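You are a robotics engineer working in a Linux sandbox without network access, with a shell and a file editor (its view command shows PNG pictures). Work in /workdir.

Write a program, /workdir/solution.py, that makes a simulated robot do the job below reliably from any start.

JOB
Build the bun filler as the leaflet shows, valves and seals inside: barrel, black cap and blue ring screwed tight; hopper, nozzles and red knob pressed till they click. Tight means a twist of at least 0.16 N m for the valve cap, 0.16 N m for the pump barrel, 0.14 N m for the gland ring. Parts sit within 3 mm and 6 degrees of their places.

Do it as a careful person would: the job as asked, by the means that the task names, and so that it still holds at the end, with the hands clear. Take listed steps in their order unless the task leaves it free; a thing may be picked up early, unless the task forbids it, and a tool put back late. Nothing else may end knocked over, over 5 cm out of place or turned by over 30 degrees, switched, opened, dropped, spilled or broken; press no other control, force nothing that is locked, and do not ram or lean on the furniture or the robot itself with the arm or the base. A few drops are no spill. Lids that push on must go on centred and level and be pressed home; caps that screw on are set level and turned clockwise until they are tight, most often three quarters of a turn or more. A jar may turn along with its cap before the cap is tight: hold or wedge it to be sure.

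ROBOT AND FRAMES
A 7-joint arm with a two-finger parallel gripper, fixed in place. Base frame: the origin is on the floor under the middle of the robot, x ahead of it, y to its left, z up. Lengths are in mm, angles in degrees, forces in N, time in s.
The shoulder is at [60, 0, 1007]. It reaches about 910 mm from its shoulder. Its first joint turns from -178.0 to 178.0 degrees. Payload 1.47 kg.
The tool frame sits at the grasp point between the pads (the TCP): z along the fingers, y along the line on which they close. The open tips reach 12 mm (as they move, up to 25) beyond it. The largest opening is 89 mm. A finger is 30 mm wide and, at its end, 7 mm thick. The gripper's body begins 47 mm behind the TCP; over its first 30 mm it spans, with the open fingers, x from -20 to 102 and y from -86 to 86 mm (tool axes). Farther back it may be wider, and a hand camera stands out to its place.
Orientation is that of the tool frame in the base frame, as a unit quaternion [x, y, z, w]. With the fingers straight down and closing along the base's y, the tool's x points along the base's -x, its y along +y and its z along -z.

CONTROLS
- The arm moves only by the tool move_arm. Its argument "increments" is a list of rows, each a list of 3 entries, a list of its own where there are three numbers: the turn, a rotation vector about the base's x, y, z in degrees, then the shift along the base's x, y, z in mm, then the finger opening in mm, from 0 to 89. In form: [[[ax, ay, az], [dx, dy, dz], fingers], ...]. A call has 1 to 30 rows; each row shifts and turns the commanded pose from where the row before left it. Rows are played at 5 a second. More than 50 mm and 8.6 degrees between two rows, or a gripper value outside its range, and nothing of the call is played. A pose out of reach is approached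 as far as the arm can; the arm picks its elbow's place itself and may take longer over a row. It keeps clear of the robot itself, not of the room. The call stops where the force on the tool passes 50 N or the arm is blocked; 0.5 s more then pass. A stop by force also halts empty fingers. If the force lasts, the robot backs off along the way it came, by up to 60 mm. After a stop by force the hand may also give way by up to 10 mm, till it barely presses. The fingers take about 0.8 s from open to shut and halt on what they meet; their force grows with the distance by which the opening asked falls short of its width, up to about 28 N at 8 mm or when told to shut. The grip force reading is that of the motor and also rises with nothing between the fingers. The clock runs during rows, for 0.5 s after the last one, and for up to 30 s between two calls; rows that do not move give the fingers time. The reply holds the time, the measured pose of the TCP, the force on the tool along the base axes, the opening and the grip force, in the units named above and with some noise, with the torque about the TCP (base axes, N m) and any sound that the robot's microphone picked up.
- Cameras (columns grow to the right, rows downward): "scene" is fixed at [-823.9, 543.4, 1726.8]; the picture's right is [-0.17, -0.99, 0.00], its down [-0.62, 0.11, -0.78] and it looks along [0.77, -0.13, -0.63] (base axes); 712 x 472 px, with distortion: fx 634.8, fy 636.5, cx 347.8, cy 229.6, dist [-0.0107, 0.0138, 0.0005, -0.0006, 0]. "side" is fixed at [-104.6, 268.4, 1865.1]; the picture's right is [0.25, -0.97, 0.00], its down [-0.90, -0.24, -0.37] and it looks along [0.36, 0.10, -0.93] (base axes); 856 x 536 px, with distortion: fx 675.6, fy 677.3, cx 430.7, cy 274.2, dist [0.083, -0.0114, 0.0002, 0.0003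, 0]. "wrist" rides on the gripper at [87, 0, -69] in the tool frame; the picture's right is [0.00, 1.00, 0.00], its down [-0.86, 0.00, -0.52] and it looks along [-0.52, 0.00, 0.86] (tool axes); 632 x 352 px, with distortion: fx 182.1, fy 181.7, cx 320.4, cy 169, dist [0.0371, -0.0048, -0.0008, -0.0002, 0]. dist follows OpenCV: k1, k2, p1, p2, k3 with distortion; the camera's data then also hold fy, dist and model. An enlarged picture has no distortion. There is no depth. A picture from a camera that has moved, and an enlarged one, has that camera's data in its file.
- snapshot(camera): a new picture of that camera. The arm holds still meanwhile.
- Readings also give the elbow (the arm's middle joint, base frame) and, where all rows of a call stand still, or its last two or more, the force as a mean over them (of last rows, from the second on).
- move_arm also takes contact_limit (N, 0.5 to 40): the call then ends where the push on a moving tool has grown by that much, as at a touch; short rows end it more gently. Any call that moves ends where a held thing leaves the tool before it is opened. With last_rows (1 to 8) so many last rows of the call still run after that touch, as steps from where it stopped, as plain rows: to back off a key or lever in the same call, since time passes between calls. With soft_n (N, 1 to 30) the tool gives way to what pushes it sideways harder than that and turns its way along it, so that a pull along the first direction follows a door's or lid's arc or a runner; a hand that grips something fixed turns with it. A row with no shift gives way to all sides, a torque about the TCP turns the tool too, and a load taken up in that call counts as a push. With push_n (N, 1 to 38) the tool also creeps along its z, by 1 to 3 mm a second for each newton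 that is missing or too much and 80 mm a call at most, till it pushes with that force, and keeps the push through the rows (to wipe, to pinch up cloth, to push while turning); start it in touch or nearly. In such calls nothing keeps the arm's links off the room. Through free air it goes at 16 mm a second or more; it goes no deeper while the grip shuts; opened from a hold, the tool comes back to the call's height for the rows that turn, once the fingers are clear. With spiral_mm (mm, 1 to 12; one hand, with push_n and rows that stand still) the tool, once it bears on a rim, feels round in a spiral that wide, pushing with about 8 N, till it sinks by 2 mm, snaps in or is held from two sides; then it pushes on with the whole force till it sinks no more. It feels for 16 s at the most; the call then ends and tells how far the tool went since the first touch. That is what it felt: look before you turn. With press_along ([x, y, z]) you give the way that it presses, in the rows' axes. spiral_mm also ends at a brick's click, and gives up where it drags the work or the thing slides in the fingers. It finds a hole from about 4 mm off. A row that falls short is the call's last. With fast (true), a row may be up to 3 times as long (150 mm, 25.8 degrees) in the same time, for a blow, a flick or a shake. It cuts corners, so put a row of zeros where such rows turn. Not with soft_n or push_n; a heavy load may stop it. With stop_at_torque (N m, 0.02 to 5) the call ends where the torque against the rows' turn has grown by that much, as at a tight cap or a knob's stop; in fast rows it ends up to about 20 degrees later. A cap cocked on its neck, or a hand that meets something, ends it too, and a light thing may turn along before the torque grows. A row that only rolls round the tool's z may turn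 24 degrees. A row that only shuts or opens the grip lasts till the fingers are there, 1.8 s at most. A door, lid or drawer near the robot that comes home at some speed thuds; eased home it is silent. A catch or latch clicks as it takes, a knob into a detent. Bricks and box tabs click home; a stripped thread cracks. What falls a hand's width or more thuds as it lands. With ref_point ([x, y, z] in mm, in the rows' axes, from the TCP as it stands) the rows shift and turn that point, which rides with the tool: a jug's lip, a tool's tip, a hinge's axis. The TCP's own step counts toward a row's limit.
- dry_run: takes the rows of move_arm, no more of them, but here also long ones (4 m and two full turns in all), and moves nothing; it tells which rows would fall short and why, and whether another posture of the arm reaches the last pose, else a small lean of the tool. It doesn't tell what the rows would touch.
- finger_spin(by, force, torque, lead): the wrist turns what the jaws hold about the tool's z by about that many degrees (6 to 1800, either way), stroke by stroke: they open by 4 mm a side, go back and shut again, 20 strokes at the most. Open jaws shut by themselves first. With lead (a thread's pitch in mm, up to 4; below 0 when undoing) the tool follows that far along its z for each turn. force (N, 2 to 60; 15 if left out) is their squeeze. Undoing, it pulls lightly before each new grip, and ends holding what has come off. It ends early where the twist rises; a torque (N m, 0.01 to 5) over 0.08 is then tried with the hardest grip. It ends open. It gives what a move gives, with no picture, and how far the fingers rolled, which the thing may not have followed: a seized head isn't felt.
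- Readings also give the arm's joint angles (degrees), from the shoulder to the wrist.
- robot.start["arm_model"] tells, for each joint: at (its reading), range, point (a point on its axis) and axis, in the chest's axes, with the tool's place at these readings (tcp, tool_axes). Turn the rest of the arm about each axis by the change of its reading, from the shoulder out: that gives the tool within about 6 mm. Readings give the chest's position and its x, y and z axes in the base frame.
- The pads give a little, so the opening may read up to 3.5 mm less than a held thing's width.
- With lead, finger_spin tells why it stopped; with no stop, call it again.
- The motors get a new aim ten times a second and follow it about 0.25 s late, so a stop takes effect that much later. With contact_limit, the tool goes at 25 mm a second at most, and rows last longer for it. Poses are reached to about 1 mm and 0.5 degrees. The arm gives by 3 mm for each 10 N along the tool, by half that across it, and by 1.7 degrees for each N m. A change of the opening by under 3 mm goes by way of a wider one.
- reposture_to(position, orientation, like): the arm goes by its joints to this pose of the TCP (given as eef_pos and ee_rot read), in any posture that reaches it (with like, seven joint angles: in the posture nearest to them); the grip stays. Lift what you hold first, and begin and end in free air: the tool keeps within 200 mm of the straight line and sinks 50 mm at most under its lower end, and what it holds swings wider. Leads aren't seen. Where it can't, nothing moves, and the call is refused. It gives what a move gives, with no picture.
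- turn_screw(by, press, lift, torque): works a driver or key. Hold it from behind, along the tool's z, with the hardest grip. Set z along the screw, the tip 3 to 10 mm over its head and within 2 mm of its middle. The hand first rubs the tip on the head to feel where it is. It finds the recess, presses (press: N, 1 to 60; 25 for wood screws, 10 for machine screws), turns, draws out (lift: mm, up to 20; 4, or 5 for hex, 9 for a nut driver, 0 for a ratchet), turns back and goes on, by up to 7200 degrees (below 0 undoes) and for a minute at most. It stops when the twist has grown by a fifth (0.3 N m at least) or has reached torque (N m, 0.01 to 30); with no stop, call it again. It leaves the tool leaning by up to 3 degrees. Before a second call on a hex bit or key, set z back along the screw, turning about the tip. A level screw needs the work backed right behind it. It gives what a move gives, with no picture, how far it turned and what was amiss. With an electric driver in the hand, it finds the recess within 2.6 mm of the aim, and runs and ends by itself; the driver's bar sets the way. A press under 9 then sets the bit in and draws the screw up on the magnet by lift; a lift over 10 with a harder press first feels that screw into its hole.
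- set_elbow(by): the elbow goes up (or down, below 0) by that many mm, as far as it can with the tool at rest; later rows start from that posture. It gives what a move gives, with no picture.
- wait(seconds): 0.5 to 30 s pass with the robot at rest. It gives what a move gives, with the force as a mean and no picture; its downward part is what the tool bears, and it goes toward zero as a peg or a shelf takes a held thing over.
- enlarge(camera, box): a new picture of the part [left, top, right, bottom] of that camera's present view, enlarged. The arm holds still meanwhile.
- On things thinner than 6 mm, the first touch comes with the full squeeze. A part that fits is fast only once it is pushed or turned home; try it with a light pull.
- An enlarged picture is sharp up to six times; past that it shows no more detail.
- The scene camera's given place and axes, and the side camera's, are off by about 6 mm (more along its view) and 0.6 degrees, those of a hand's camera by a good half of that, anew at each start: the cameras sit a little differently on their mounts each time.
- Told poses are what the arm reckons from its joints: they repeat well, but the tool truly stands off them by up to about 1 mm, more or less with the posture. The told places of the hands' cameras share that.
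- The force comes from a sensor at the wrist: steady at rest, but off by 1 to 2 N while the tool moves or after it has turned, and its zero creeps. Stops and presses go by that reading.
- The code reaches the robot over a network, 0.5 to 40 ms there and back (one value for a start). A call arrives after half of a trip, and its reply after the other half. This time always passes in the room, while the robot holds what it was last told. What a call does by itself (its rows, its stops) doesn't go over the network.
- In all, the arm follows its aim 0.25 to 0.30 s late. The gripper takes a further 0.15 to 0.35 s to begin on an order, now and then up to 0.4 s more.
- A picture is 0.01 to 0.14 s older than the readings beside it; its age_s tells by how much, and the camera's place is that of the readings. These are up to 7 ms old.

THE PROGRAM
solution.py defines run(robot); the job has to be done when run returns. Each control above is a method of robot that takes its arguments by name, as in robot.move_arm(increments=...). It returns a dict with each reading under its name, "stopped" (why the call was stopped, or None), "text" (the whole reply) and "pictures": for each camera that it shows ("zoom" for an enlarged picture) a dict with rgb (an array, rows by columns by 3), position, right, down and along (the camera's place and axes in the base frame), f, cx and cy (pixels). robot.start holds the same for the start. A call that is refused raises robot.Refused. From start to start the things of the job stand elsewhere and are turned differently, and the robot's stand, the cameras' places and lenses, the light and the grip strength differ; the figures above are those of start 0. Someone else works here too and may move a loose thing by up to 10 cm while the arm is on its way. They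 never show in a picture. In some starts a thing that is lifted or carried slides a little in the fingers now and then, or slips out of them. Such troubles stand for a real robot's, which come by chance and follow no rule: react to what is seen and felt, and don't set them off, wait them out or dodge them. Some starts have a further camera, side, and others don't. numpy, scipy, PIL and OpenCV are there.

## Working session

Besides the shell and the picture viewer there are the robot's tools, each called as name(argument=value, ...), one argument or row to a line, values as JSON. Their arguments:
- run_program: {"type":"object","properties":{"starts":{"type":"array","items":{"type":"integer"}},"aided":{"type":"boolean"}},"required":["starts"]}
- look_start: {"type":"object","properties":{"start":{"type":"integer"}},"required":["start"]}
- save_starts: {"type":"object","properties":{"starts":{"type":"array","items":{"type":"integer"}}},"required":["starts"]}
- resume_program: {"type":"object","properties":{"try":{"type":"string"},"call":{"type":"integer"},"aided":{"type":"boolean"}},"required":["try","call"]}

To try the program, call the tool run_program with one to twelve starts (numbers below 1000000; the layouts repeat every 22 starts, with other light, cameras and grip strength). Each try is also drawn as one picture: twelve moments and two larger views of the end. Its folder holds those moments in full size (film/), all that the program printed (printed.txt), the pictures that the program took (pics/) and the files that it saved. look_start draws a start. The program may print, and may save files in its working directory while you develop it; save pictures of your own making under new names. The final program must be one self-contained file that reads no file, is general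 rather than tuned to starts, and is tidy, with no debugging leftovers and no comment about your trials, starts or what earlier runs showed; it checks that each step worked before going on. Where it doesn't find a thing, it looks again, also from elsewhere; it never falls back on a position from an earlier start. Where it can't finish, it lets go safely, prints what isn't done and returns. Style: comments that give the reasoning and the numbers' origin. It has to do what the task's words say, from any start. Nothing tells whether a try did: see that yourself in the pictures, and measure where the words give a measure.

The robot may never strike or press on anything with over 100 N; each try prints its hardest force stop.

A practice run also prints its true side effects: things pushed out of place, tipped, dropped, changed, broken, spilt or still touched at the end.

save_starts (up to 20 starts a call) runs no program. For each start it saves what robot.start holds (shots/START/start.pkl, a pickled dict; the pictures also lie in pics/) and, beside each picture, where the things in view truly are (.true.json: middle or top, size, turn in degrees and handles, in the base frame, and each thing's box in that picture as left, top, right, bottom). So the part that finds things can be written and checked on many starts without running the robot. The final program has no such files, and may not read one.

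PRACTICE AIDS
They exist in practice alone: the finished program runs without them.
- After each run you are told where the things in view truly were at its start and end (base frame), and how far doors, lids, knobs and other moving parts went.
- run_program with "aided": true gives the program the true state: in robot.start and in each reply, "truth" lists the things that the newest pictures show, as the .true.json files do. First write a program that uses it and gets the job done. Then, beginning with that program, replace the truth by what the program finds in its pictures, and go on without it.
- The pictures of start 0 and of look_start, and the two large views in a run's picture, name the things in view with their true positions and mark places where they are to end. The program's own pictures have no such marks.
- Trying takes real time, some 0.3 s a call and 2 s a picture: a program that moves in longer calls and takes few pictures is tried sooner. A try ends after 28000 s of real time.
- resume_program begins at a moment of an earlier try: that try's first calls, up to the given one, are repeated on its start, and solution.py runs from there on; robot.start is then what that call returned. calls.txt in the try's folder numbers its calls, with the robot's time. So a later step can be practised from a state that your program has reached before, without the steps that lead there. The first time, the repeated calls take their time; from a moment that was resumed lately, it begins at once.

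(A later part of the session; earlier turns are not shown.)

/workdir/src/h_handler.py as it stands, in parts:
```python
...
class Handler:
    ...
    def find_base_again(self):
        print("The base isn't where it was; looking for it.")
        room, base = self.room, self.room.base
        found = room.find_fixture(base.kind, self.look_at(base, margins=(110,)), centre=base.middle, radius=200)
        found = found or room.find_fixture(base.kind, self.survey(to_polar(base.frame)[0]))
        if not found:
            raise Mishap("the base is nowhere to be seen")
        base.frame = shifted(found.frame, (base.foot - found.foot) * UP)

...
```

run_program(
  starts=[93,94,95,96,99,102,104,105],
  aided=true,
)

```text
start 93: the program ran to its end; ended at 1505 s after 1033 calls; force stops 0; side effects: none; picture: runs/023_start93/film.png
truly, at the start (base frame, mm): bun filler base middle [411.0, 477.0, 776.0], turned 11.0 degrees; poppet valve middle [692.0, 116.0, 758.0], turned 94.0 degrees; sealing ring middle [112.0, 604.0, 758.0], turned -43.0 degrees; poppet valve middle [340.0, 283.0, 758.0], turned -29.0 degrees; sealing ring middle [170.0, 549.0, 758.0], turned -43.0 degrees; pump piston middle [678.0, 332.0, 810.0], turned -46.0 degrees; hopper lid middle [56.0, 707.0, 763.0], turned -33.0 degrees; filling nozzle middle [612.0, 166.0, 785.0], turned -115.0 degrees; filling nozzle middle [703.0, 218.0, 785.0], turned -94.0 degrees; valve cap middle [762.0, 252.0, 763.0], turned -101.0 degrees; pump barrel middle [397.0, 237.0, 785.0], turned 92.0 degrees; gland ring middle [651.0, 391.0, 756.0], turned -63.0 degrees; plunger knob middle [516.0, 128.0, 753.0], turned -38.0 degrees; custard hopper middle [181.0, 806.0, 803.0], turned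 123.0 degrees; grey fittings board middle [614.0, 283.0, 749.0], turned -46.0 degrees
truly, at the end (base frame, mm): bun filler base middle [411.0, 477.0, 776.0], turned 11.0 degrees; poppet valve middle [343.0, 482.0, 796.0], turned 124.0 degrees; sealing ring middle [342.0, 482.0, 799.0], turned -102.0 degrees; poppet valve middle [492.0, 510.0, 796.0], turned 24.0 degrees; sealing ring middle [427.0, 497.0, 781.0], turned -105.0 degrees; pump piston middle [428.0, 497.0, 846.0], turned -21.0 degrees; hopper lid middle [342.0, 480.0, 921.0], turned -98.0 degrees; filling nozzle middle [506.0, 458.0, 807.0], turned -116.0 degrees; filling nozzle middle [451.0, 447.0, 808.0], turned -134.0 degrees; valve cap middle [492.0, 510.0, 807.0], turned -68.0 degrees; pump barrel middle [427.0, 497.0, 829.0], turned 110.0 degrees; gland ring middle [427.0, 497.0, 872.0], turned -36.0 degrees; plunger knob middle [427.0, 497.0, 913.0], turned 1.0 degrees; custard hopper middle [343.0, 481.0, 857.0], turned 127.0 degrees; grey parts board middle [198.0, 660.0, 749.0], turned -43.0 degrees; grey fittings board middle [614.0, 283.0, 749.0], turned -46.0 degrees
7 lines; The bun filler is built.

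start 94: the program ran to its end; ended at 1840 s after 1190 calls; force stops 0; side effects: none; picture: runs/023_start94/film.png
truly, at the start (base frame, mm): bun filler base middle [490.0, 376.0, 776.0], turned 53.0 degrees; poppet valve middle [756.0, 307.0, 758.0], turned -129.0 degrees; sealing ring middle [155.0, 568.0, 758.0], turned -40.0 degrees; poppet valve middle [363.0, 276.0, 758.0], turned 60.0 degrees; sealing ring middle [216.0, 517.0, 758.0], turned -40.0 degrees; pump piston middle [704.0, 240.0, 810.0], turned -42.0 degrees; hopper lid middle [307.0, 671.0, 764.0], turned 159.0 degrees; filling nozzle middle [711.0, 366.0, 777.0], turned -100.0 degrees; filling nozzle middle [533.0, 186.0, 785.0], turned 5.0 degrees; valve cap middle [476.0, 119.0, 756.0], turned -38.0 degrees; pump barrel middle [661.0, 119.0, 793.0], turned -173.0 degrees; gland ring middle [861.0, 138.0, 748.0], turned 141.0 degrees; plunger knob middle [742.0, 153.0, 760.0], turned 99.0 degrees; custard hopper middle [129.0, 773.0, 780.0], turned -120.0 degrees; grey fittings board middle [643.0, 188.0, 749.0], turned -42.0 degrees
truly, at the end (base frame, mm): bun filler base middle [490.0, 376.0, 776.0], turned 53.0 degrees; poppet valve middle [529.0, 454.0, 796.0], turned -109.0 degrees; sealing ring middle [489.0, 402.0, 781.0], turned -47.0 degrees; poppet valve middle [437.0, 334.0, 796.0], turned 56.0 degrees; sealing ring middle [436.0, 335.0, 799.0], turned -103.0 degrees; pump piston middle [489.0, 402.0, 846.0], turned -18.0 degrees; hopper lid middle [435.0, 334.0, 921.0], turned 131.0 degrees; filling nozzle middle [574.0, 425.0, 807.0], turned -79.0 degrees; filling nozzle middle [541.0, 381.0, 808.0], turned 8.0 degrees; valve cap middle [529.0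, 455.0, 807.0], turned 35.0 degrees; pump barrel middle [489.0, 402.0, 829.0], turned -141.0 degrees; gland ring middle [489.0, 402.0, 872.0], turned -44.0 degrees; plunger knob middle [489.0, 402.0, 913.0], turned 129.0 degrees; custard hopper middle [436.0, 334.0, 857.0], turned 89.0 degrees; grey parts board middle [238.0, 629.0, 749.0], turned -40.0 degrees; bun filler leaflet middle [711.0, 575.0, 873.0], turned -51.0 degrees
9 lines; The bun filler is built.

start 95: the program ran to its end; ended at 1508 s after 1055 calls; force stops 0; side effects: none; picture: runs/023_start95/film.png
truly, at the start (base frame, mm): bun filler base middle [517.0, 254.0, 776.0], turned 111.0 degrees; poppet valve middle [334.0, 165.0, 758.0], turned -16.0 degrees; sealing ring middle [349.0, 574.0, 758.0], turned -81.0 degrees; poppet valve middle [344.0, 271.0, 758.0], turned -36.0 degrees; sealing ring middle [361.0, 495.0, 758.0], turned -81.0 degrees; pump piston middle [525.0, -40.0, 810.0], turned -86.0 degrees; hopper lid middle [503.0, 534.0, 764.0], turned 10.0 degrees; filling nozzle middle [372.0, -2.0, 785.0], turned 118.0 degrees; filling nozzle middle [545.0, -146.0, 785.0], turned -155.0 degrees; valve cap middle [473.0, -66.0, 763.0], turned -145.0 degrees; pump barrel middle [347.0, 80.0, 793.0], turned -119.0 degrees; gland ring middle [634.0, -20.0, 748.0], turned -133.0 degrees; plunger knob middle [707.0, 9.0, 753.0], turned 142.0 degrees; custard hopper middle [587.0, 710.0, 795.0], turned 9.0 degrees; grey fittings board middle [444.0, -36.0, 749.0], turned -86.0 degrees
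truly, at the end (base frame, mm): bun filler base middle [517.0, 254.0, 776.0], turned 111.0 degrees; poppet valve middle [525.0, 187.0, 796.0], turned -46.0 degrees; sealing ring middle [524.0, 187.0, 799.0], turned -142.0 degrees; poppet valve middle [469.0, 328.0, 796.0], turned -40.0 degrees; sealing ring middle [493.0, 268.0, 781.0], turned -109.0 degrees; pump piston middle [494.0, 267.0, 846.0], turned -48.0 degrees; hopper lid middle [524.0, 188.0, 921.0], turned -14.0 degrees; filling nozzle middle [538.0, 299.0, 807.0], turned 154.0 degrees; filling nozzle middle [518.0, 352.0, 807.0], turned -91.0 degrees; valve cap middle [469.0, 328.0, 807.0], turned -106.0 degrees; pump barrel middle [493.0, 267.0, 829.0], turned 157.0 degrees; gland ring middle [493.0, 267.0, 872.0], turned -98.0 degrees; plunger knob middle [494.0, 267.0, 913.0], turned -117.0 degrees; custard hopper middle [525.0, 187.0, 857.0], turned 68.0 degrees; bun filler leaflet middle [738.0, 292.0, 873.0], turned -92.0 degrees; grey fittings board middle [444.0, -37.0, 749.0], turned -85.0 degrees
9 lines; The bun filler is built.

start 96: the program ran to its end; ended at 1349 s after 722 calls; force stops 0; side effects: none; picture: runs/023_start96/film.png
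truly, at the start (base frame, mm): bun filler base middle [394.0, 309.0, 776.0], turned -139.0 degrees; poppet valve middle [355.0, -194.0, 758.0], turned -175.0 degrees; sealing ring middle [305.0, 636.0, 758.0], turned -87.0 degrees; poppet valve middle [526.0, 14.0, 766.0], turned 132.0 degrees; sealing ring middle [308.0, 556.0, 758.0], turned -87.0 degrees; pump piston middle [487.0, -5.0, 810.0], turned -90.0 degrees; hopper lid middle [472.0, 562.0, 764.0], turned -62.0 degrees; filling nozzle middle [564.0, 170.0, 777.0], turned 73.0 degrees; filling nozzle middle [447.0, 30.0, 785.0], turned -115.0 degrees; valve cap middle [416.0, -89.0, 763.0], turned 5.0 degrees; pump barrel middle [248.0, 101.0, 785.0], turned 93.0 degrees; gland ring middle [452.0, 139.0, 754.0], turned 15.0 degrees; plunger knob middle [648.0, 6.0, 753.0], turned 25.0 degrees; custard hopper middle [459.0, 726.0, 803.0], turned -113.0 degrees; grey parts board middle [406.0, 615.0, 749.0], turned -87.0 degrees
truly, at the end (base frame, mm): bun filler base middle [394.0, 309.0, 776.0], turned -139.0 degrees; poppet valve middle [455.0, 339.0, 796.0], turned -106.0 degrees; sealing ring middle [454.0, 339.0, 799.0], turned -118.0 degrees; poppet valve middle [341.0, 239.0, 796.0], turned 151.0 degrees; sealing ring middle [389.0, 282.0, 781.0], turned -127.0 degrees; pump piston middle [390.0, 282.0, 846.0], turned 46.0 degrees; hopper lid middle [472.0, 562.0, 764.0], turned -62.0 degrees; filling nozzle middle [564.0, 170.0, 777.0], turned 73.0 degrees; filling nozzle middle [447.0, 30.0, 785.0], turned -115.0 degrees; valve cap middle [415.0, 107.0, 763.0], turned 39.0 degrees; pump barrel middle [390.0, 283.0, 829.0], turned 109.0 degrees; gland ring middle [390.0, 283.0, 878.0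], turned -33.0 degrees; plunger knob middle [648.0, 6.0, 753.0], turned 25.0 degrees; custard hopper middle [459.0, 726.0, 803.0], turned -113.0 degrees; grey fittings board middle [407.0, 5.0, 749.0], turned -90.0 degrees; bun filler leaflet middle [731.0, 306.0, 873.0], turned -78.0 degrees
21 lines; ons))
              ~~~~~~~~~~~~~~~~~~~^^^^^^^^^^^^^^^^^^^^^^^^^^^^^^^^^^^^^^^^^^^^^^
  File "solution.py", line 1998, in call
    if _time.time()-_G.t0>MAXREAL: raise RuntimeError('dev time limit')
                                   ^^^^^^^^^^^^^^^^^^^^^^^^^^^^^^^^^^^^
RuntimeError: dev time limit

start 99: the program ran to its end; ended at 1459 s after 1037 calls; force stops 0; side effects: none; picture: runs/023_start99/film.png
truly, at the start (base frame, mm): bun filler base middle [440.0, 356.0, 776.0], turned -52.0 degrees; poppet valve middle [233.0, 310.0, 758.0], turned 141.0 degrees; sealing ring middle [134.0, 473.0, 758.0], turned -38.0 degrees; poppet valve middle [545.0, 219.0, 766.0], turned 139.0 degrees; sealing ring middle [197.0, 423.0, 758.0], turned -38.0 degrees; pump piston middle [701.0, 199.0, 810.0], turned -45.0 degrees; hopper lid middle [265.0, 491.0, 764.0], turned -38.0 degrees; filling nozzle middle [610.0, 202.0, 785.0], turned -126.0 degrees; filling nozzle middle [345.0, 217.0, 777.0], turned 136.0 degrees; valve cap middle [755.0, 95.0, 763.0], turned 132.0 degrees; pump barrel middle [781.0, 327.0, 760.0], turned -56.0 degrees; gland ring middle [751.0, -41.0, 748.0], turned -102.0 degrees; plunger knob middle [541.0, 9.0, 753.0], turned 177.0 degrees; custard hopper middle [163.0, 632.0, 803.0], turned 69.0 degrees; grey parts board middle [216.0, 536.0, 749.0], turned -38.0 degrees; bun filler leaflet middle [611.0, 549.0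, 873.0], turned -48.0 degrees
truly, at the end (base frame, mm): bun filler base middle [440.0, 356.0, 776.0], turned -52.0 degrees; poppet valve middle [413.0, 418.0, 796.0], turned 128.0 degrees; sealing ring middle [413.0, 418.0, 799.0], turned -70.0 degrees; poppet valve middle [507.0, 299.0, 796.0], turned 149.0 degrees; sealing ring middle [466.0, 350.0, 781.0], turned -129.0 degrees; pump piston middle [466.0, 351.0, 846.0], turned -21.0 degrees; hopper lid middle [230.0, 480.0, 768.0], turned -131.0 degrees; filling nozzle middle [432.0, 306.0, 807.0], turned -67.0 degrees; filling nozzle middle [467.0, 263.0, 808.0], turned 152.0 degrees; valve cap middle [507.0, 299.0, 807.0], turned 163.0 degrees; pump barrel middle [466.0, 351.0, 829.0], turned 47.0 degrees; gland ring middle [466.0, 351.0, 872.0], turned -54.0 degrees; plunger knob middle [466.0, 351.0, 913.0], turned -67.0 degrees; custard hopper middle [413.0, 419.0, 857.0], turned -55.0 degrees; bun filler leaflet middle [612.0, 549.0, 873.0], turned -48.0 degrees; grey parts board middle [216.0, 536.0, 749.0], turned -38.0 degrees
24 lines; The bun filler is built.

start 102: the program ran to its end; ended at 1393 s after 749 calls; force stops 0; side effects: filler gland is still touched; picture: runs/023_start102/film.png
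truly, at the start (base frame, mm): bun filler base middle [407.0, 562.0, 776.0], turned 121.0 degrees; poppet valve middle [457.0, 189.0, 758.0], turned -165.0 degrees; sealing ring middle [69.0, 648.0, 758.0], turned -45.0 degrees; poppet valve middle [669.0, 110.0, 758.0], turned -138.0 degrees; sealing ring middle [125.0, 592.0, 758.0], turned -45.0 degrees; pump piston middle [631.0, 341.0, 810.0], turned -45.0 degrees; hopper lid middle [200.0, 651.0, 764.0], turned -45.0 degrees; filling nozzle middle [673.0, 253.0, 785.0], turned 103.0 degrees; filling nozzle middle [409.0, 288.0, 785.0], turned -117.0 degrees; valve cap middle [550.0, 394.0, 763.0], turned 137.0 degrees; pump barrel middle [282.0, 442.0, 785.0], turned -164.0 degrees; gland ring middle [603.0, 455.0, 754.0], turned -50.0 degrees; plunger knob middle [516.0, 268.0, 760.0], turned -164.0 degrees; custard hopper middle [111.0, 752.0, 803.0], turned 130.0 degrees; grey fittings board middle [567.0, 291.0, 749.0], turned -45.0 degrees
truly, at the end (base frame, mm): bun filler base middle [407.0, 562.0, 776.0], turned 121.0 degrees; poppet valve middle [427.0, 498.0, 796.0], turned -135.0 degrees; sealing ring middle [426.0, 498.0, 799.0], turned -53.0 degrees; poppet valve middle [349.0, 627.0, 796.0], turned -82.0 degrees; sealing ring middle [382.0, 571.0, 781.0], turned -74.0 degrees; pump piston middle [382.0, 571.0, 846.0], turned -16.0 degrees; hopper lid middle [380.0, 380.0, 756.0], turned -73.0 degrees; filling nozzle middle [673.0, 253.0, 785.0], turned 103.0 degrees; filling nozzle middle [410.0, 288.0, 785.0], turned -117.0 degrees; valve cap middle [450.0, 665.0, 756.0], turned 80.0 degrees; pump barrel middle [382.0, 571.0, 829.0], turned -165.0 degrees; gland ring middle [382.0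, 571.0, 888.0], turned 6.0 degrees; plunger knob middle [516.0, 268.0, 760.0], turned -164.0 degrees; custard hopper middle [111.0, 752.0, 803.0], turned 130.0 degrees; bun filler leaflet middle [601.0, 694.0, 873.0], turned -47.0 degrees; grey parts board middle [157.0, 701.0, 749.0], turned -45.0 degrees
21 lines; ons))
              ~~~~~~~~~~~~~~~~~~~^^^^^^^^^^^^^^^^^^^^^^^^^^^^^^^^^^^^^^^^^^^^^^
  File "solution.py", line 1998, in call
    if _time.time()-_G.t0>MAXREAL: raise RuntimeError('dev time limit')
                                   ^^^^^^^^^^^^^^^^^^^^^^^^^^^^^^^^^^^^
RuntimeError: dev time limit

start 104: the program ran to its end; ended at 1546 s after 1104 calls; force stops 0; side effects: filler lid was dropped, not set down; filler hopper was dropped, not set down; filler barrel was dropped, not set down; picture: runs/023_start104/film.png
truly, at the start (base frame, mm): bun filler base middle [336.0, 456.0, 776.0], turned -158.0 degrees; poppet valve middle [525.0, 548.0, 758.0], turned -84.0 degrees; sealing ring middle [20.0, 636.0, 758.0], turned -42.0 degrees; poppet valve middle [610.0, 280.0, 766.0], turned -139.0 degrees; sealing ring middle [79.0, 582.0, 758.0], turned -42.0 degrees; pump piston middle [631.0, 341.0, 810.0], turned -45.0 degrees; hopper lid middle [243.0, 709.0, 764.0], turned -48.0 degrees; filling nozzle middle [485.0, 122.0, 777.0], turned 109.0 degrees; filling nozzle middle [750.0, 450.0, 777.0], turned 16.0 degrees; valve cap middle [629.0, 63.0, 755.0], turned 137.0 degrees; pump barrel middle [676.0, 122.0, 785.0], turned 89.0 degrees; gland ring middle [491.0, 382.0, 756.0], turned 127.0 degrees; plunger knob middle [701.0, 257.0, 760.0], turned -68.0 degrees; custard hopper middle [36.0, 791.0, 803.0], turned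 -48.0 degrees; grey fittings board middle [567.0, 291.0, 749.0], turned -45.0 degrees
truly, at the end (base frame, mm): bun filler base middle [336.0, 455.0, 776.0], turned -159.0 degrees; poppet valve middle [403.0, 463.0, 796.0], turned -80.0 degrees; sealing ring middle [403.0, 463.0, 799.0], turned -109.0 degrees; poppet valve middle [262.0, 408.0, 796.0], turned -112.0 degrees; sealing ring middle [322.0, 432.0, 781.0], turned -104.0 degrees; pump piston middle [324.0, 432.0, 846.0], turned -17.0 degrees; hopper lid middle [403.0, 462.0, 921.0], turned -43.0 degrees; filling nozzle middle [238.0, 457.0, 808.0], turned -128.0 degrees; filling nozzle middle [291.0, 477.0, 808.0], turned -123.0 degrees; valve cap middle [262.0, 408.0, 807.0], turned -174.0 degrees; pump barrel middle [323.0, 432.0, 829.0], turned 130.0 degrees; gland ring middle [323.0, 432.0, 872.0], turned 149.0 degrees; plunger knob middle [323.0, 432.0, 913.0], turned -31.0 degrees; custard hopper middle [403.0, 463.0, 857.0], turned -119.0 degrees; grey fittings board middle [567.0, 291.0, 749.0], turned -45.0 degrees; bun filler leaflet middle [615.0, 671.0, 873.0], turned -38.0 degrees
13 lines; The bun filler is built.

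start 105: the program ran to its end; ended at 1339 s after 675 calls; force stops 0; side effects: none; picture: runs/023_start105/film.png
truly, at the start (base frame, mm): bun filler base middle [340.0, 509.0, 776.0], turned -45.0 degrees; poppet valve middle [472.0, 186.0, 766.0], turned 37.0 degrees; sealing ring middle [2.0, 621.0, 758.0], turned -52.0 degrees; poppet valve middle [463.0, 414.0, 758.0], turned 125.0 degrees; sealing ring middle [52.0, 558.0, 758.0], turned -52.0 degrees; pump piston middle [595.0, 305.0, 810.0], turned -45.0 degrees; hopper lid middle [177.0, 395.0, 756.0], turned -102.0 degrees; filling nozzle middle [648.0, 112.0, 777.0], turned -101.0 degrees; filling nozzle middle [539.0, 348.0, 785.0], turned 167.0 degrees; valve cap middle [434.0, 563.0, 755.0], turned 67.0 degrees; pump barrel middle [313.0, 323.0, 785.0], turned 8.0 degrees; gland ring middle [590.0, 83.0, 748.0], turned -173.0 degrees; plunger knob middle [468.0, 96.0, 753.0], turned 131.0 degrees; custard hopper middle [76.0, 783.0, 803.0], turned 157.0 degrees; grey fittings board middle [532.0, 256.0, 749.0], turned -45.0 degrees
truly, at the end (base frame, mm): bun filler base middle [340.0, 509.0, 776.0], turned -45.0 degrees; poppet valve middle [413.0, 461.0, 796.0], turned 65.0 degrees; sealing ring middle [305.0, 569.0, 799.0], turned -71.0 degrees; poppet valve middle [305.0, 568.0, 796.0], turned 145.0 degrees; sealing ring middle [365.0, 507.0, 781.0], turned -81.0 degrees; pump piston middle [366.0, 507.0, 846.0], turned -130.0 degrees; hopper lid middle [177.0, 395.0, 756.0], turned -102.0 degrees; filling nozzle middle [648.0, 112.0, 777.0], turned -101.0 degrees; filling nozzle middle [539.0, 348.0, 785.0], turned 167.0 degrees; valve cap middle [413.0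, 599.0, 756.0], turned 59.0 degrees; pump barrel middle [366.0, 507.0, 829.0], turned 14.0 degrees; gland ring middle [366.0, 507.0, 872.0], turned -87.0 degrees; plunger knob middle [468.0, 96.0, 753.0], turned 131.0 degrees; custard hopper middle [76.0, 783.0, 803.0], turned 157.0 degrees; bun filler leaflet middle [536.0, 669.0, 873.0], turned -43.0 degrees; grey fittings board middle [532.0, 256.0, 749.0], turned -45.0 degrees
20 lines; ons))
              ~~~~~~~~~~~~~~~~~~~^^^^^^^^^^^^^^^^^^^^^^^^^^^^^^^^^^^^^^^^^^^^^^
  File "solution.py", line 1998, in call
    if _time.time()-_G.t0>MAXREAL: raise RuntimeError('dev time limit')
                                   ^^^^^^^^^^^^^^^^^^^^^^^^^^^^^^^^^^^^
RuntimeError: dev time limit
```

```bash
cd /workdir; ./S 023 22 | sed "s/ isn't where it was; looking for it//g; s/!! heard: //g"
```

```text
## 023_start102 done 6 749 calls 1392.8s END real 7000 cpu 3653 rss 330
   197 thud | 198 At the black cap: DEV DROP. | 209 aside None | 217 aside p0 | 245 aside None | 245 At the black cap: the hand can't get at the black cap. | 253 aside None | 253 At the black cap: the hand can't get at the black cap. | 261 aside None | 261 At the black cap: the hand can't get at the black cap. | 269 aside None | 269 At the black cap: the hand can't get at the black cap. | 277 aside None | 277 At the black cap: the hand can't get at the black cap. | 285 aside None | 285 At the black cap: the hand can't get at the black cap. | 293 aside None | 293 At the black cap: the hand can't get at the black cap. | 301 aside None | 301 At the black cap: the hand can't get at the black cap. | 309 aside None | 309 At the black cap: the hand can't get at the black cap.
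## 023_start104 done 13 1104 calls 1546.4s END real 2235 cpu 208 rss 368
   327 thud | 328 At the barrel: DEV DROP. | 339 The barrel. | 363 thud stopped in row 10: the held thing left the tool; the co | 363 At the barrel: the arm stopped on its way (stopped in row 10: the held thing left the tool; the commanded pose | 374 The barrel. | 647 thud | 648 At the hopper: DEV DROP. | 659 The hopper. | 673 aside p50 | 682 thud stopped in row 18: the held thing left the tool; the co | 682 At the hopper: the arm stopped on its way (stopped in row 18: the held thing left the tool; the commanded pose | 693 The hopper. | 778 aside None | 786 aside p6 | 813 aside p60 | 828 slid [11.8,3,17.2] | 858 slid [-1.1,1.1,5.1] | 861 slid [-1.2,1,5.2] | 908 thud | 909 At the lid: DEV DROP. | 920 aside None
## 023_start105 done 6 675 calls 1338.7s END real 7037 cpu 3647 rss 393
   196 thud | 197 At the black cap: DEV DROP. | 208 aside None | 208 At the black cap: the hand can't get at the black cap. | 216 aside None | 216 At the black cap: the hand can't get at the black cap. | 224 aside None | 224 At the black cap: the hand can't get at the black cap. | 232 aside None | 232 At the black cap: the hand can't get at the black cap. | 240 aside None | 240 At the black cap: the hand can't get at the black cap. | 248 aside None | 248 At the black cap: the hand can't get at the black cap. | 256 aside None | 256 At the black cap: the hand can't get at the black cap. | 264 aside None | 264 At the black cap: the hand can't get at the black cap. | 272 aside None | 272 At the black cap: the hand can't get at the black cap. | 280 aside None | 280 At the black cap: the hand can't get at the black cap.
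## 023_start93 done 13 1033 calls 1504.9s END real 2077 cpu 200 rss 367
   94 thud | 95 At the inlet valve: DEV DROP. | 106 The valve. | 120 aside None | 128 aside p0 | 157 aside None | 165 aside p0 | 197 aside None | 197 aside p-135 | 229 aside p60 | 355 aside p12 | 488 thud | 489 At the barrel seal: DEV DROP. | 500 The seal. | 755 thud | 756 At the red knob: DEV DROP. | 767 The red knob.
## 023_start94 done 13 1190 calls 1840.2s END real 3006 cpu 508 rss 341
   184 aside p-30 | 274 thud | 275 At the hopper seal: DEV DROP. | 286 The seal. | 511 aside p30 | 552 thud | 553 At the blue ring: DEV DROP. | 564 The blue ring. | 578 aside None | 586 aside p0 | 613 aside None | 613 aside p150 | 641 aside p68 | 782 aside p50 | 796 slid [28.6,-2.8,26.8] | 922 At the first nozzle: DEV DROP. | 933 The nozzle. | 1018 aside p110 | 1028 thud stopped in row 24: the held thing left the tool; the co | 1028 At the first nozzle: the arm stopped on its way (stopped in row 24: the held thing left the tool; the commande | 1039 aside p60 | 1077 At the first nozzle: the arm stopped on its way (stopped in row 7: the held thing left the tool; the commanded
## 023_start95 done 13 1055 calls 1507.5s END real 2125 cpu 210 rss 364
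   143 thud | 144 At the outlet valve: DEV DROP. | 155 The valve. | 169 aside None | 169 aside p-120 | 196 aside p60 | 279 At the black cap: the black cap has been moved. | 287 The black cap. | 451 thud | 452 At the barrel: DEV DROP. | 463 The barrel. | 477 aside None | 485 aside p0 | 513 aside p-40 | 527 slid [-11.4,0.3,7.0] | 784 aside p50 | 875 thud | 876 At the lid: DEV DROP. | 887 The lid.
## 023_start96 done 6 722 calls 1348.7s END real 7000 cpu 3648 rss 374
   197 thud | 198 At the black cap: DEV DROP. | 209 aside None | 209 At the black cap: the hand can't get at the black cap. | 217 aside None | 217 At the black cap: the hand can't get at the black cap. | 225 aside None | 225 At the black cap: the hand can't get at the black cap. | 233 aside None | 233 At the black cap: the hand can't get at the black cap. | 241 aside None | 241 At the black cap: the hand can't get at the black cap. | 249 aside None | 249 At the black cap: the hand can't get at the black cap. | 257 aside None | 257 At the black cap: the hand can't get at the black cap. | 265 aside None | 265 At the black cap: the hand can't get at the black cap. | 273 aside None | 273 At the black cap: the hand can't get at the black cap. | 281 aside None | 281 At the black cap: the hand can't get at the black cap.
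## 023_start99 done 12 1037 calls 1459.4s END real 2183 cpu 238 rss 402
   246 At the hopper seal: DEV DROP. | 257 The seal. | 349 aside p125 | 378 aside p50 | 389 slid [17.7,0.5,14.3] | 614 thud | 615 At the red knob: DEV DROP. | 626 The red knob. | 699 thud | 700 At the hopper: DEV DROP. | 711 The hopper. | 725 aside p100 | 807 aside None | 807 At the lid: the hand can't get at the lid. | 815 aside None | 815 At the lid: the hand can't get at the lid. | 823 aside None | 823 At the lid: the hand can't get at the lid. | 831 aside None | 831 At the lid: the hand can't get at the lid. | 839 aside None | 839 At the lid: the hand can't get at the lid.
```

```bash
cd /workdir && ./Q 023_start102 198 246; ./Q 023_start105 197 209; ./Q 023_start96 198 210; ./Q 023_start99 800 808; echo; ./Q 023_start104 328 400;  ./Q 023_start104 660 1000; echo; ./Q 023_start94 1005 1140
```

```text
198 PRINT At the black cap: DEV DROP.
209 fit#28 inspect black cap score 0.42 foot [343.1,631.2,775.7] tilt 3 ERR [-105.2,-34.1,35.4] true tilt 89
209 fit#29 inspect black cap score 0.47 foot [343.9,638.8,769.6] tilt 31.3 ERR [-102.7,-33.5,27.1] true tilt 89
209 fit#30 inspect black cap score 0.53 foot [344.9,632.1,766.5] tilt 14.2 ERR [-102.2,-36,25.8] true tilt 89
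209 > find_parts ('black cap',[]) cpu 0.2
209 > to_seat None cpu 1.9
209 > aside None cpu 58.2
217 fit#31 inspect lid score 0.79 foot [199.9,651.4,748.8] tilt 0.3 ERR [0.9,0.5,2] true tilt 0
217 > aside p0 w26 tilt 0 g[0,0,41.9] c0 take [78,666,791,-0,0,0] o42 c0 put [50,497,782,0,0,0] o42 c0 cpu 0.4
245 fit#35 inspect black cap score 0.52 foot [344.3,632.1,766] tilt 15 ERR [-102.5,-36,25.2] true tilt 89
245 fit#36 inspect black cap score 0.62 foot [347.2,628.4,764.6] tilt 2.8 ERR [-101.6,-37.2,24.3] true tilt 89
245 > find_parts ('black cap',[]) cpu 0.2
245 > to_seat None cpu 1.9
245 > aside None cpu 67.8
245 > aside None cpu 147.3
245 PRINT At the black cap: the hand can't get at the black cap.
197 PRINT At the black cap: DEV DROP.
208 fit#29 inspect black cap score 0.48 foot [414.2,465.5,768.2] tilt 11.1 ERR [-58.5,-48.9,27.5] true tilt 89
208 fit#30 inspect black cap score 0.51 foot [419.7,467,769.3] tilt 25.4 ERR [-57.1,-48.9,27.5] true tilt 89
208 > find_parts ('black cap',[]) cpu 0.2
208 > to_seat None cpu 1.9
208 > aside None cpu 54.7
208 > aside None cpu 147.6
208 PRINT At the black cap: the hand can't get at the black cap.
198 PRINT At the black cap: DEV DROP.
209 fit#30 inspect black cap score 0.41 foot [344,242.2,770.6] tilt 15.4 ERR [-74.1,133.1,22.8] true tilt 0
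209 fit#31 inspect black cap score 0.47 foot [339,241.6,770.7] tilt 12.9 ERR [-73.2,134,23.1] true tilt 0
209 > find_parts ('black cap',[]) cpu 0.2
209 > to_seat None cpu 1.9
209 > aside None cpu 55.6
209 > aside None cpu 142.5
209 PRINT At the black cap: the hand can't get at the black cap.
807 fit#116 inspect lid score 0.54 foot [225.1,475.3,781.1] tilt 153.6 ERR [0.2,1.4,-1] true tilt 154
807 > to_seat None cpu 0.6
807 > aside None cpu 0.2
807 > aside None cpu 1.5
807 PRINT At the lid: the hand can't get at the lid.

328 PRINT At the barrel: DEV DROP.
339 fit#55 inspect barrel score 0.07 foot [449.9,367.8,740.5] tilt 8.3 ERR [-122.3,96.9,-7.3] true tilt 0
339 fit#56 inspect barrel score 0.09 foot [469,361.6,750.3] tilt 15.6 ERR [-100.8,95.8,1.3] true tilt 0
339 fit#57 inspect barrel score 0.12 foot [450.4,368.7,758.6] tilt 13.7 ERR [-126.9,103.4,10] true tilt 0
339 > find_parts ('barrel',[([484,393,788],26,0.36)]) cpu 1.7
339 fit#58 inspect barrel score 0.31 foot [495.3,376.4,747.5] tilt 26.9 ERR [-92.2,117.5,-4.7] true tilt 0
339 PRINT The barrel isn't where it was; looking for it.
345 > find_parts ('barrel',[([575,277,792],1,0.66)]) cpu 0.2
353 fit#59 inspect barrel score 0.74 foot [575,276.8,746.1] tilt 0.2 ERR [-1.3,1,-1.3] true tilt 0
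353 > to_seat p0 w35 tilt 0 g[0,0,84.3] c0 take [28,585,830,0,-0,0] o51 c0 put [59,506,864,0,0,0] o51 c0 cpu 0.1
363 . move_a 12 [403.8,403.8,984.8] F [-2.2,1.8,0.7] w 21.8 0 !! heard: thud stopped in row 10: the held thing left the tool; the commanded pose is now the measured one
363 PRINT At the barrel: the arm stopped on its way (stopped in row 10: the held thing left the tool; the commanded pose is now the measured one).
374 fit#62 inspect barrel score 0.08 foot [404.6,406.2,739.4] tilt 1.8 ERR [-115.5,84.5,-8] true tilt 0
374 fit#63 inspect barrel score 0.12 foot [400.9,422.7,749.5] tilt 22.9 ERR [-105.1,88.5,-1.5] true tilt 0
374 fit#64 inspect barrel score 0.15 foot [397.3,431.7,749.7] tilt 13.7 ERR [-112.5,104,1] true tilt 0
374 fit#65 inspect barrel score 0.18 foot [399.8,437.7,750] tilt 18.6 ERR [-115.8,100.9,0.2] true tilt 0
374 > find_parts ('barrel',[([408,453,771],74,0.38)]) cpu 1.3
374 PRINT The barrel isn't where it was; looking for it.
380 > find_parts ('barrel',[([519,324,791],1,0.68)]) cpu 0.2
388 fit#66 inspect barrel score 0.74 foot [518.3,324.1,745.8] tilt 0.3 ERR [-1,1.3,-1.6] true tilt 0
388 > to_seat p0 w35 tilt 0 g[0,0,84.3] c0 take [35,562,830,0,-0,0] o51 c0 put [59,506,864,0,0,0] o51 c0 cpu 0.1
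665 > find_parts ('hopper',[([343,575,779],64,0.66)]) cpu 0.7
673 fit#105 inspect hopper score 0.67 foot [350.2,526.5,755.1] tilt 63.7 ERR [-0.7,1.3,0.1] true tilt 64
673 > to_seat None cpu 0.9
673 > aside p50 w6 tilt 0 g[-9.2,53,126.1] c7.8 take [71,667,812,23,-13,8] o22 c0.6 put [64,704,866,-81,-49,-7] o22 c0.7 cpu 2.6
682 . move_a 20 [344.3,621.6,1018.6] F [0.2,0.4,-0.7] w 0 22.5 !! heard: thud stopped in row 18: the held thing left the tool; the commanded pose is now the measured one
682 PRINT At the hopper: the arm stopped on its way (stopped in row 18: the held thing left the tool; the commanded pose is now the measured one).
684 . move_a 7 [328.6,625.4,1034.3] F [0.5,0.7,0.3] w 11.8 0 !! out of reach,approached as far as the arm can: row 4 (row 4: the arm is stretched; short by 8 mm and 0 de
693 fit#108 inspect hopper score 0.10 foot [336.8,546.5,744.8] tilt 6 ERR [42.4,-143,20.1] true tilt 62
693 fit#109 inspect hopper score 0.13 foot [341,564,756.6] tilt 22.2 ERR [35.6,-149.7,28.1] true tilt 62
693 > find_parts ('hopper',[([371,471,781],87,0.38)]) cpu 4.7
693 fit#110 inspect hopper score 0.33 foot [388.5,418.8,778.4] tilt 87.9 ERR [72.1,-224.9,1] true tilt 62
693 PRINT The hopper isn't where it was; looking for it.
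699 > find_parts ('hopper',[([265,486,831],37,0.38)]) cpu 8.4
707 fit#112 inspect hopper score 0.12 foot [295.6,504.7,784.4] tilt 36 ERR [-26.6,-209.8,49.5] true tilt 62
707 fit#113 inspect hopper score 0.14 foot [244.4,462.7,875.6] tilt 145.8 ERR [-28.9,-211.6,50.7] true tilt 62
707 > find_parts ('hopper',[([279,439,801],77,0.4)]) cpu 5
707 fit#114 inspect hopper score 0.21 foot [252,486.3,787.3] tilt 75.6 ERR [-18.8,-255.4,21.6] true tilt 62
770 > find_parts ('hopper',[([295,696,778],62,0.72)]) cpu 10.2
778 fit#115 inspect hopper score 0.66 foot [273.6,652.5,753.2] tilt 62.4 ERR [-1.4,1.3,-0.7] true tilt 62
778 > to_seat None cpu 1
778 > aside None cpu 3.4
786 fit#116 inspect lid score 0.07 foot [243.4,709.7,747.8] tilt 8 ERR [22.8,-10.6,0.7] true tilt 0
786 fit#117 inspect lid score 0.13 foot [256.9,714.3,759.2] tilt 16.3 ERR [42.6,-9,11.7] true tilt 0
786 fit#118 inspect lid score 0.18 foot [217.9,717.3,752.4] tilt 20.2 ERR [3.3,-7.8,4.5] true tilt 0
786 > find_parts ('lid',[([217,722,764],0,0.79)]) cpu 0.2
786 fit#119 inspect lid score 0.84 foot [217.1,721.7,747.4] tilt 0.2 ERR [-1.3,0.7,0.5] true tilt 0
786 > aside p6 w26 tilt 0 g[-2.6,0,43.4] c1.2 take [78,736,791,-40,-4,-5] o42 c0.3 put [35,558,791,-0,-0,-6] o42 c0 cpu 0.8
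813 fit#122 inspect hopper score 0.07 foot [271,654.3,756.4] tilt 61.3 ERR [-43.9,43.5,3.5] true tilt 63
813 fit#123 inspect hopper score 0.11 foot [280.6,643.9,772.4] tilt 81.6 ERR [-27.6,36.7,1] true tilt 63
813 > find_parts ('hopper',[([334,655,779],63,0.66)]) cpu 0.4
813 fit#124 inspect hopper score 0.70 foot [288.1,637.1,754.5] tilt 62.7 ERR [-1,0.4,0.3] true tilt 63
813 > to_seat None cpu 1
813 > aside p60 w6 tilt 0 g[-9.4,-53,124.2] c9.4 take [61,720,811,-34,9,-3] o22 c0.7 put [67,712,864,72,57,-18] o22 c0.8 cpu 1.8
845 fit#129 inspect hopper score 0.80 foot [300.6,619.5,739.1] tilt 0 ERR [-0.9,0.6,-0.3] true tilt 0
845 > to_seat p0 w6 tilt 0 g[0,-53,110.7] c0 take [64,667,850,5,-0,0] o22 c0 put [48,569,908,-5,0,0] o22 c0 cpu 0.2
876 . move_a 1 [440.4,425.3,916.4] F [4.2,2.8,1.7] w 6.3 27.9 !! heard: snap
891 fit#136 inspect hopper score 0.81 foot [402.8,462.5,801.2] tilt 0.1 ERR [-0.6,0.6,-0.2] true tilt 0
891 DONE 9 [0.3,0.4,0.1]
891 ==== STEP 10 lid
899 fit#137 inspect lid score 0.76 foot [519.3,318.9,747.5] tilt 0.3 ERR [-1.1,1,0.6] true tilt 0
899 > to_seat p0 w26 tilt 0 g[0,0,41.9] c0 take [35,559,789,0,-0,0] o42 c0 put [53,576,942,-0,0,0] o42 c0 cpu 0.1
908 . move_a 8 [430.3,436.3,1001.9] F [0,-0.4,0.4] w 39.6 0 !! heard: thud
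909 PRINT At the lid: DEV DROP.
920 fit#140 inspect lid score 0.08 foot [432,435,747.1] tilt 5.5 ERR [-98.3,136.2,0.1] true tilt 0
920 fit#141 inspect lid score 0.13 foot [430.3,423.6,759.6] tilt 21.3 ERR [-96.2,127.1,11.5] true tilt 0
920 > find_parts ('lid',[([401,460,864],175,0.45)]) cpu 3.6
920 fit#142 inspect lid score 0.44 foot [399.5,460.1,884.7] tilt 171.6 ERR [-132.6,157.8,105] true tilt 0
920 > to_seat None cpu 0.1
920 > aside None cpu 0.1
920 > aside None cpu 1.7
920 PRINT At the lid: the hand can't get at the lid.
928 fit#144 inspect lid score 0.40 foot [399.9,463.4,879.9] tilt 175 ERR [-130.1,163.2,100.1] true tilt 0
928 fit#145 inspect lid score 0.46 foot [403.8,463.6,879.5] tilt 177.8 ERR [-128,163.2,99.6] true tilt 0
928 > find_parts ('lid',[([404,463,897],177,0.48)]) cpu 3.1
928 > to_seat None cpu 0.1
928 > aside None cpu 0.1
928 > aside None cpu 0.4
928 PRINT At the lid: the hand can't get at the lid.
936 fit#147 inspect lid score 0.37 foot [399.7,462.3,879.7] tilt 175 ERR [-130.3,162.7,99.8] true tilt 0
936 fit#148 inspect lid score 0.39 foot [399.6,463.2,879.8] tilt 174.9 ERR [-130.4,163.2,100] true tilt 0
936 > find_parts ('lid',[([399,466,875],170,0.46)]) cpu 3.2
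936 PRINT The lid isn't where it was; looking for it.
942 > find_parts ('lid',[([530,301,764],1,0.8)]) cpu 0.4
950 fit#149 inspect lid score 0.80 foot [530.6,301.3,747.7] tilt 0.2 ERR [-0.8,1.4,0.8] true tilt 0
950 > to_seat p0 w26 tilt 0 g[0,0,41.9] c0 take [33,559,790,0,-0,0] o42 c0 put [53,576,942,-0,0,0] o42 c0 cpu 0
993 fit#156 inspect lid score 0.77 foot [402.4,461.9,903.9] tilt 0.2 ERR [-1,1,0] true tilt 0
993 DONE 10 [0.9,1.1,0.2]
993 ==== STEP 11 first nozzle

1010 > find_parts ('nozzle',[([587,355,747],97,0.57)]) cpu 9.4
1018 fit#141 inspect nozzle score 0.64 foot [576.2,319.8,750.8] tilt 96.5 ERR [-0.7,0.4,0.2] true tilt 96
1018 > to_seat None cpu 0.9
1018 > aside p110 w12 tilt 97 g[-22.2,0,31.5] c11.6 take [34,634,770,38,8,-10] o20 c1.4 put [25,575,778,-108,-12,4] o28 c1.2 cpu 53.9
1028 . move_a 25 [582.8,250.4,929.5] F [0.3,-0.1,0] w 0 23.1 !! heard: thud stopped in row 24: the held thing left the tool; the commanded pose is now the measured one
1028 PRINT At the first nozzle: the arm stopped on its way (stopped in row 24: the held thing left the tool; the commanded pose is now the measured one).
1039 fit#143 inspect nozzle score 0.03 foot [590.1,248,748.2] tilt 7.6 ERR [-48,29.7,30.5] true tilt 96
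1039 fit#144 inspect nozzle score 0.09 foot [589.8,243.5,749.3] tilt 22.8 ERR [-31.6,32.3,29] true tilt 96
1039 fit#145 inspect nozzle score 0.12 foot [598.1,242.3,746.4] tilt 18.8 ERR [-35.8,34.9,27] true tilt 96
1039 > find_parts ('nozzle',[([633,221,754],98,0.63)]) cpu 0.3
1039 fit#146 inspect nozzle score 0.66 foot [606.6,245.3,758] tilt 95.7 ERR [0.2,0.8,-0] true tilt 96
1039 > to_seat None cpu 0.4
1039 > aside p60 w12 tilt 0 g[-24.6,0,37.3] c9 take [21,616,779,-64,33,16] o28 c0.7 put [24,586,785,102,59,13] o28 c0.9 cpu 2.3
1066 fit#149 inspect nozzle score 0.67 foot [580.2,260.7,747.5] tilt 0.4 ERR [0.1,0.3,0.2] true tilt 0
1066 > to_seat p-20 w12 tilt 0 g[3.6,0,50.9] c2.1 take [27,586,798,-0,0,20] o28 c0 put [38,615,818,-40,13,15] o28 c0.2 cpu 20.6
1077 . move_a 9 [567,324.3,952.9] F [-1.1,2.6,-0.2] w 0 22.4 !! stopped in row 7: the held thing left the tool; the commanded pose is now the measured one
1077 PRINT At the first nozzle: the arm stopped on its way (stopped in row 7: the held thing left the tool; the commanded pose is now the measured one).
1079 . move_a 7 [573,323.1,971] F [-0.2,-0.2,-0.1] w 12 0 !! out of reach,approached as far as the arm can: row 3 (row 3: the arm is stretched; short by 3 mm and 0 de
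1088 fit#152 inspect nozzle score 0.08 foot [576.1,319.9,738.3] tilt 11 ERR [-15.1,59,-9.8] true tilt 0
1088 fit#153 inspect nozzle score 0.14 foot [584.2,315.6,730.4] tilt 18.3 ERR [-9.7,59.8,-18.9] true tilt 0
1088 fit#154 inspect nozzle score 0.17 foot [534.2,334.1,734.6] tilt 24.6 ERR [-36,65.6,-16.2] true tilt 0
1088 > find_parts ('nozzle',[([584,263,781],1,0.59)]) cpu 2.8
1088 fit#155 inspect nozzle score 0.68 foot [584.1,262.6,747.1] tilt 0.2 ERR [-0.3,0.4,-0.3] true tilt 0
1088 > to_seat p-20 w12 tilt 0 g[3.6,0,50.9] c2.1 take [27,590,798,0,-0,20] o28 c0 put [38,616,818,-40,13,15] o28 c0.2 cpu 16.3
1117 . move_a 1 [543.9,380.8,821.2] F [-0.9,-1.6,7.9] w 12.5 28.1 !! heard: snap
1130 fit#162 inspect nozzle score 0.63 foot [539.9,380.8,771.3] tilt 2 ERR [-0.2,0.6,0.9] true tilt 2
1130 DONE 11 [1.1,1.1,2]
1130 ==== STEP 12 second nozzle
1138 fit#163 inspect nozzle score 0.66 foot [711.4,366.2,739.6] tilt 0.5 ERR [-0,1.2,0.2] true tilt 0
1138 > to_seat p6 w10 tilt 0 g[-2.6,0,67.4] c1.4 take [29,745,807,0,-0,-6] o26 c0 put [40,665,834,10,1,-6] o26 c0.2 cpu 9.6
```

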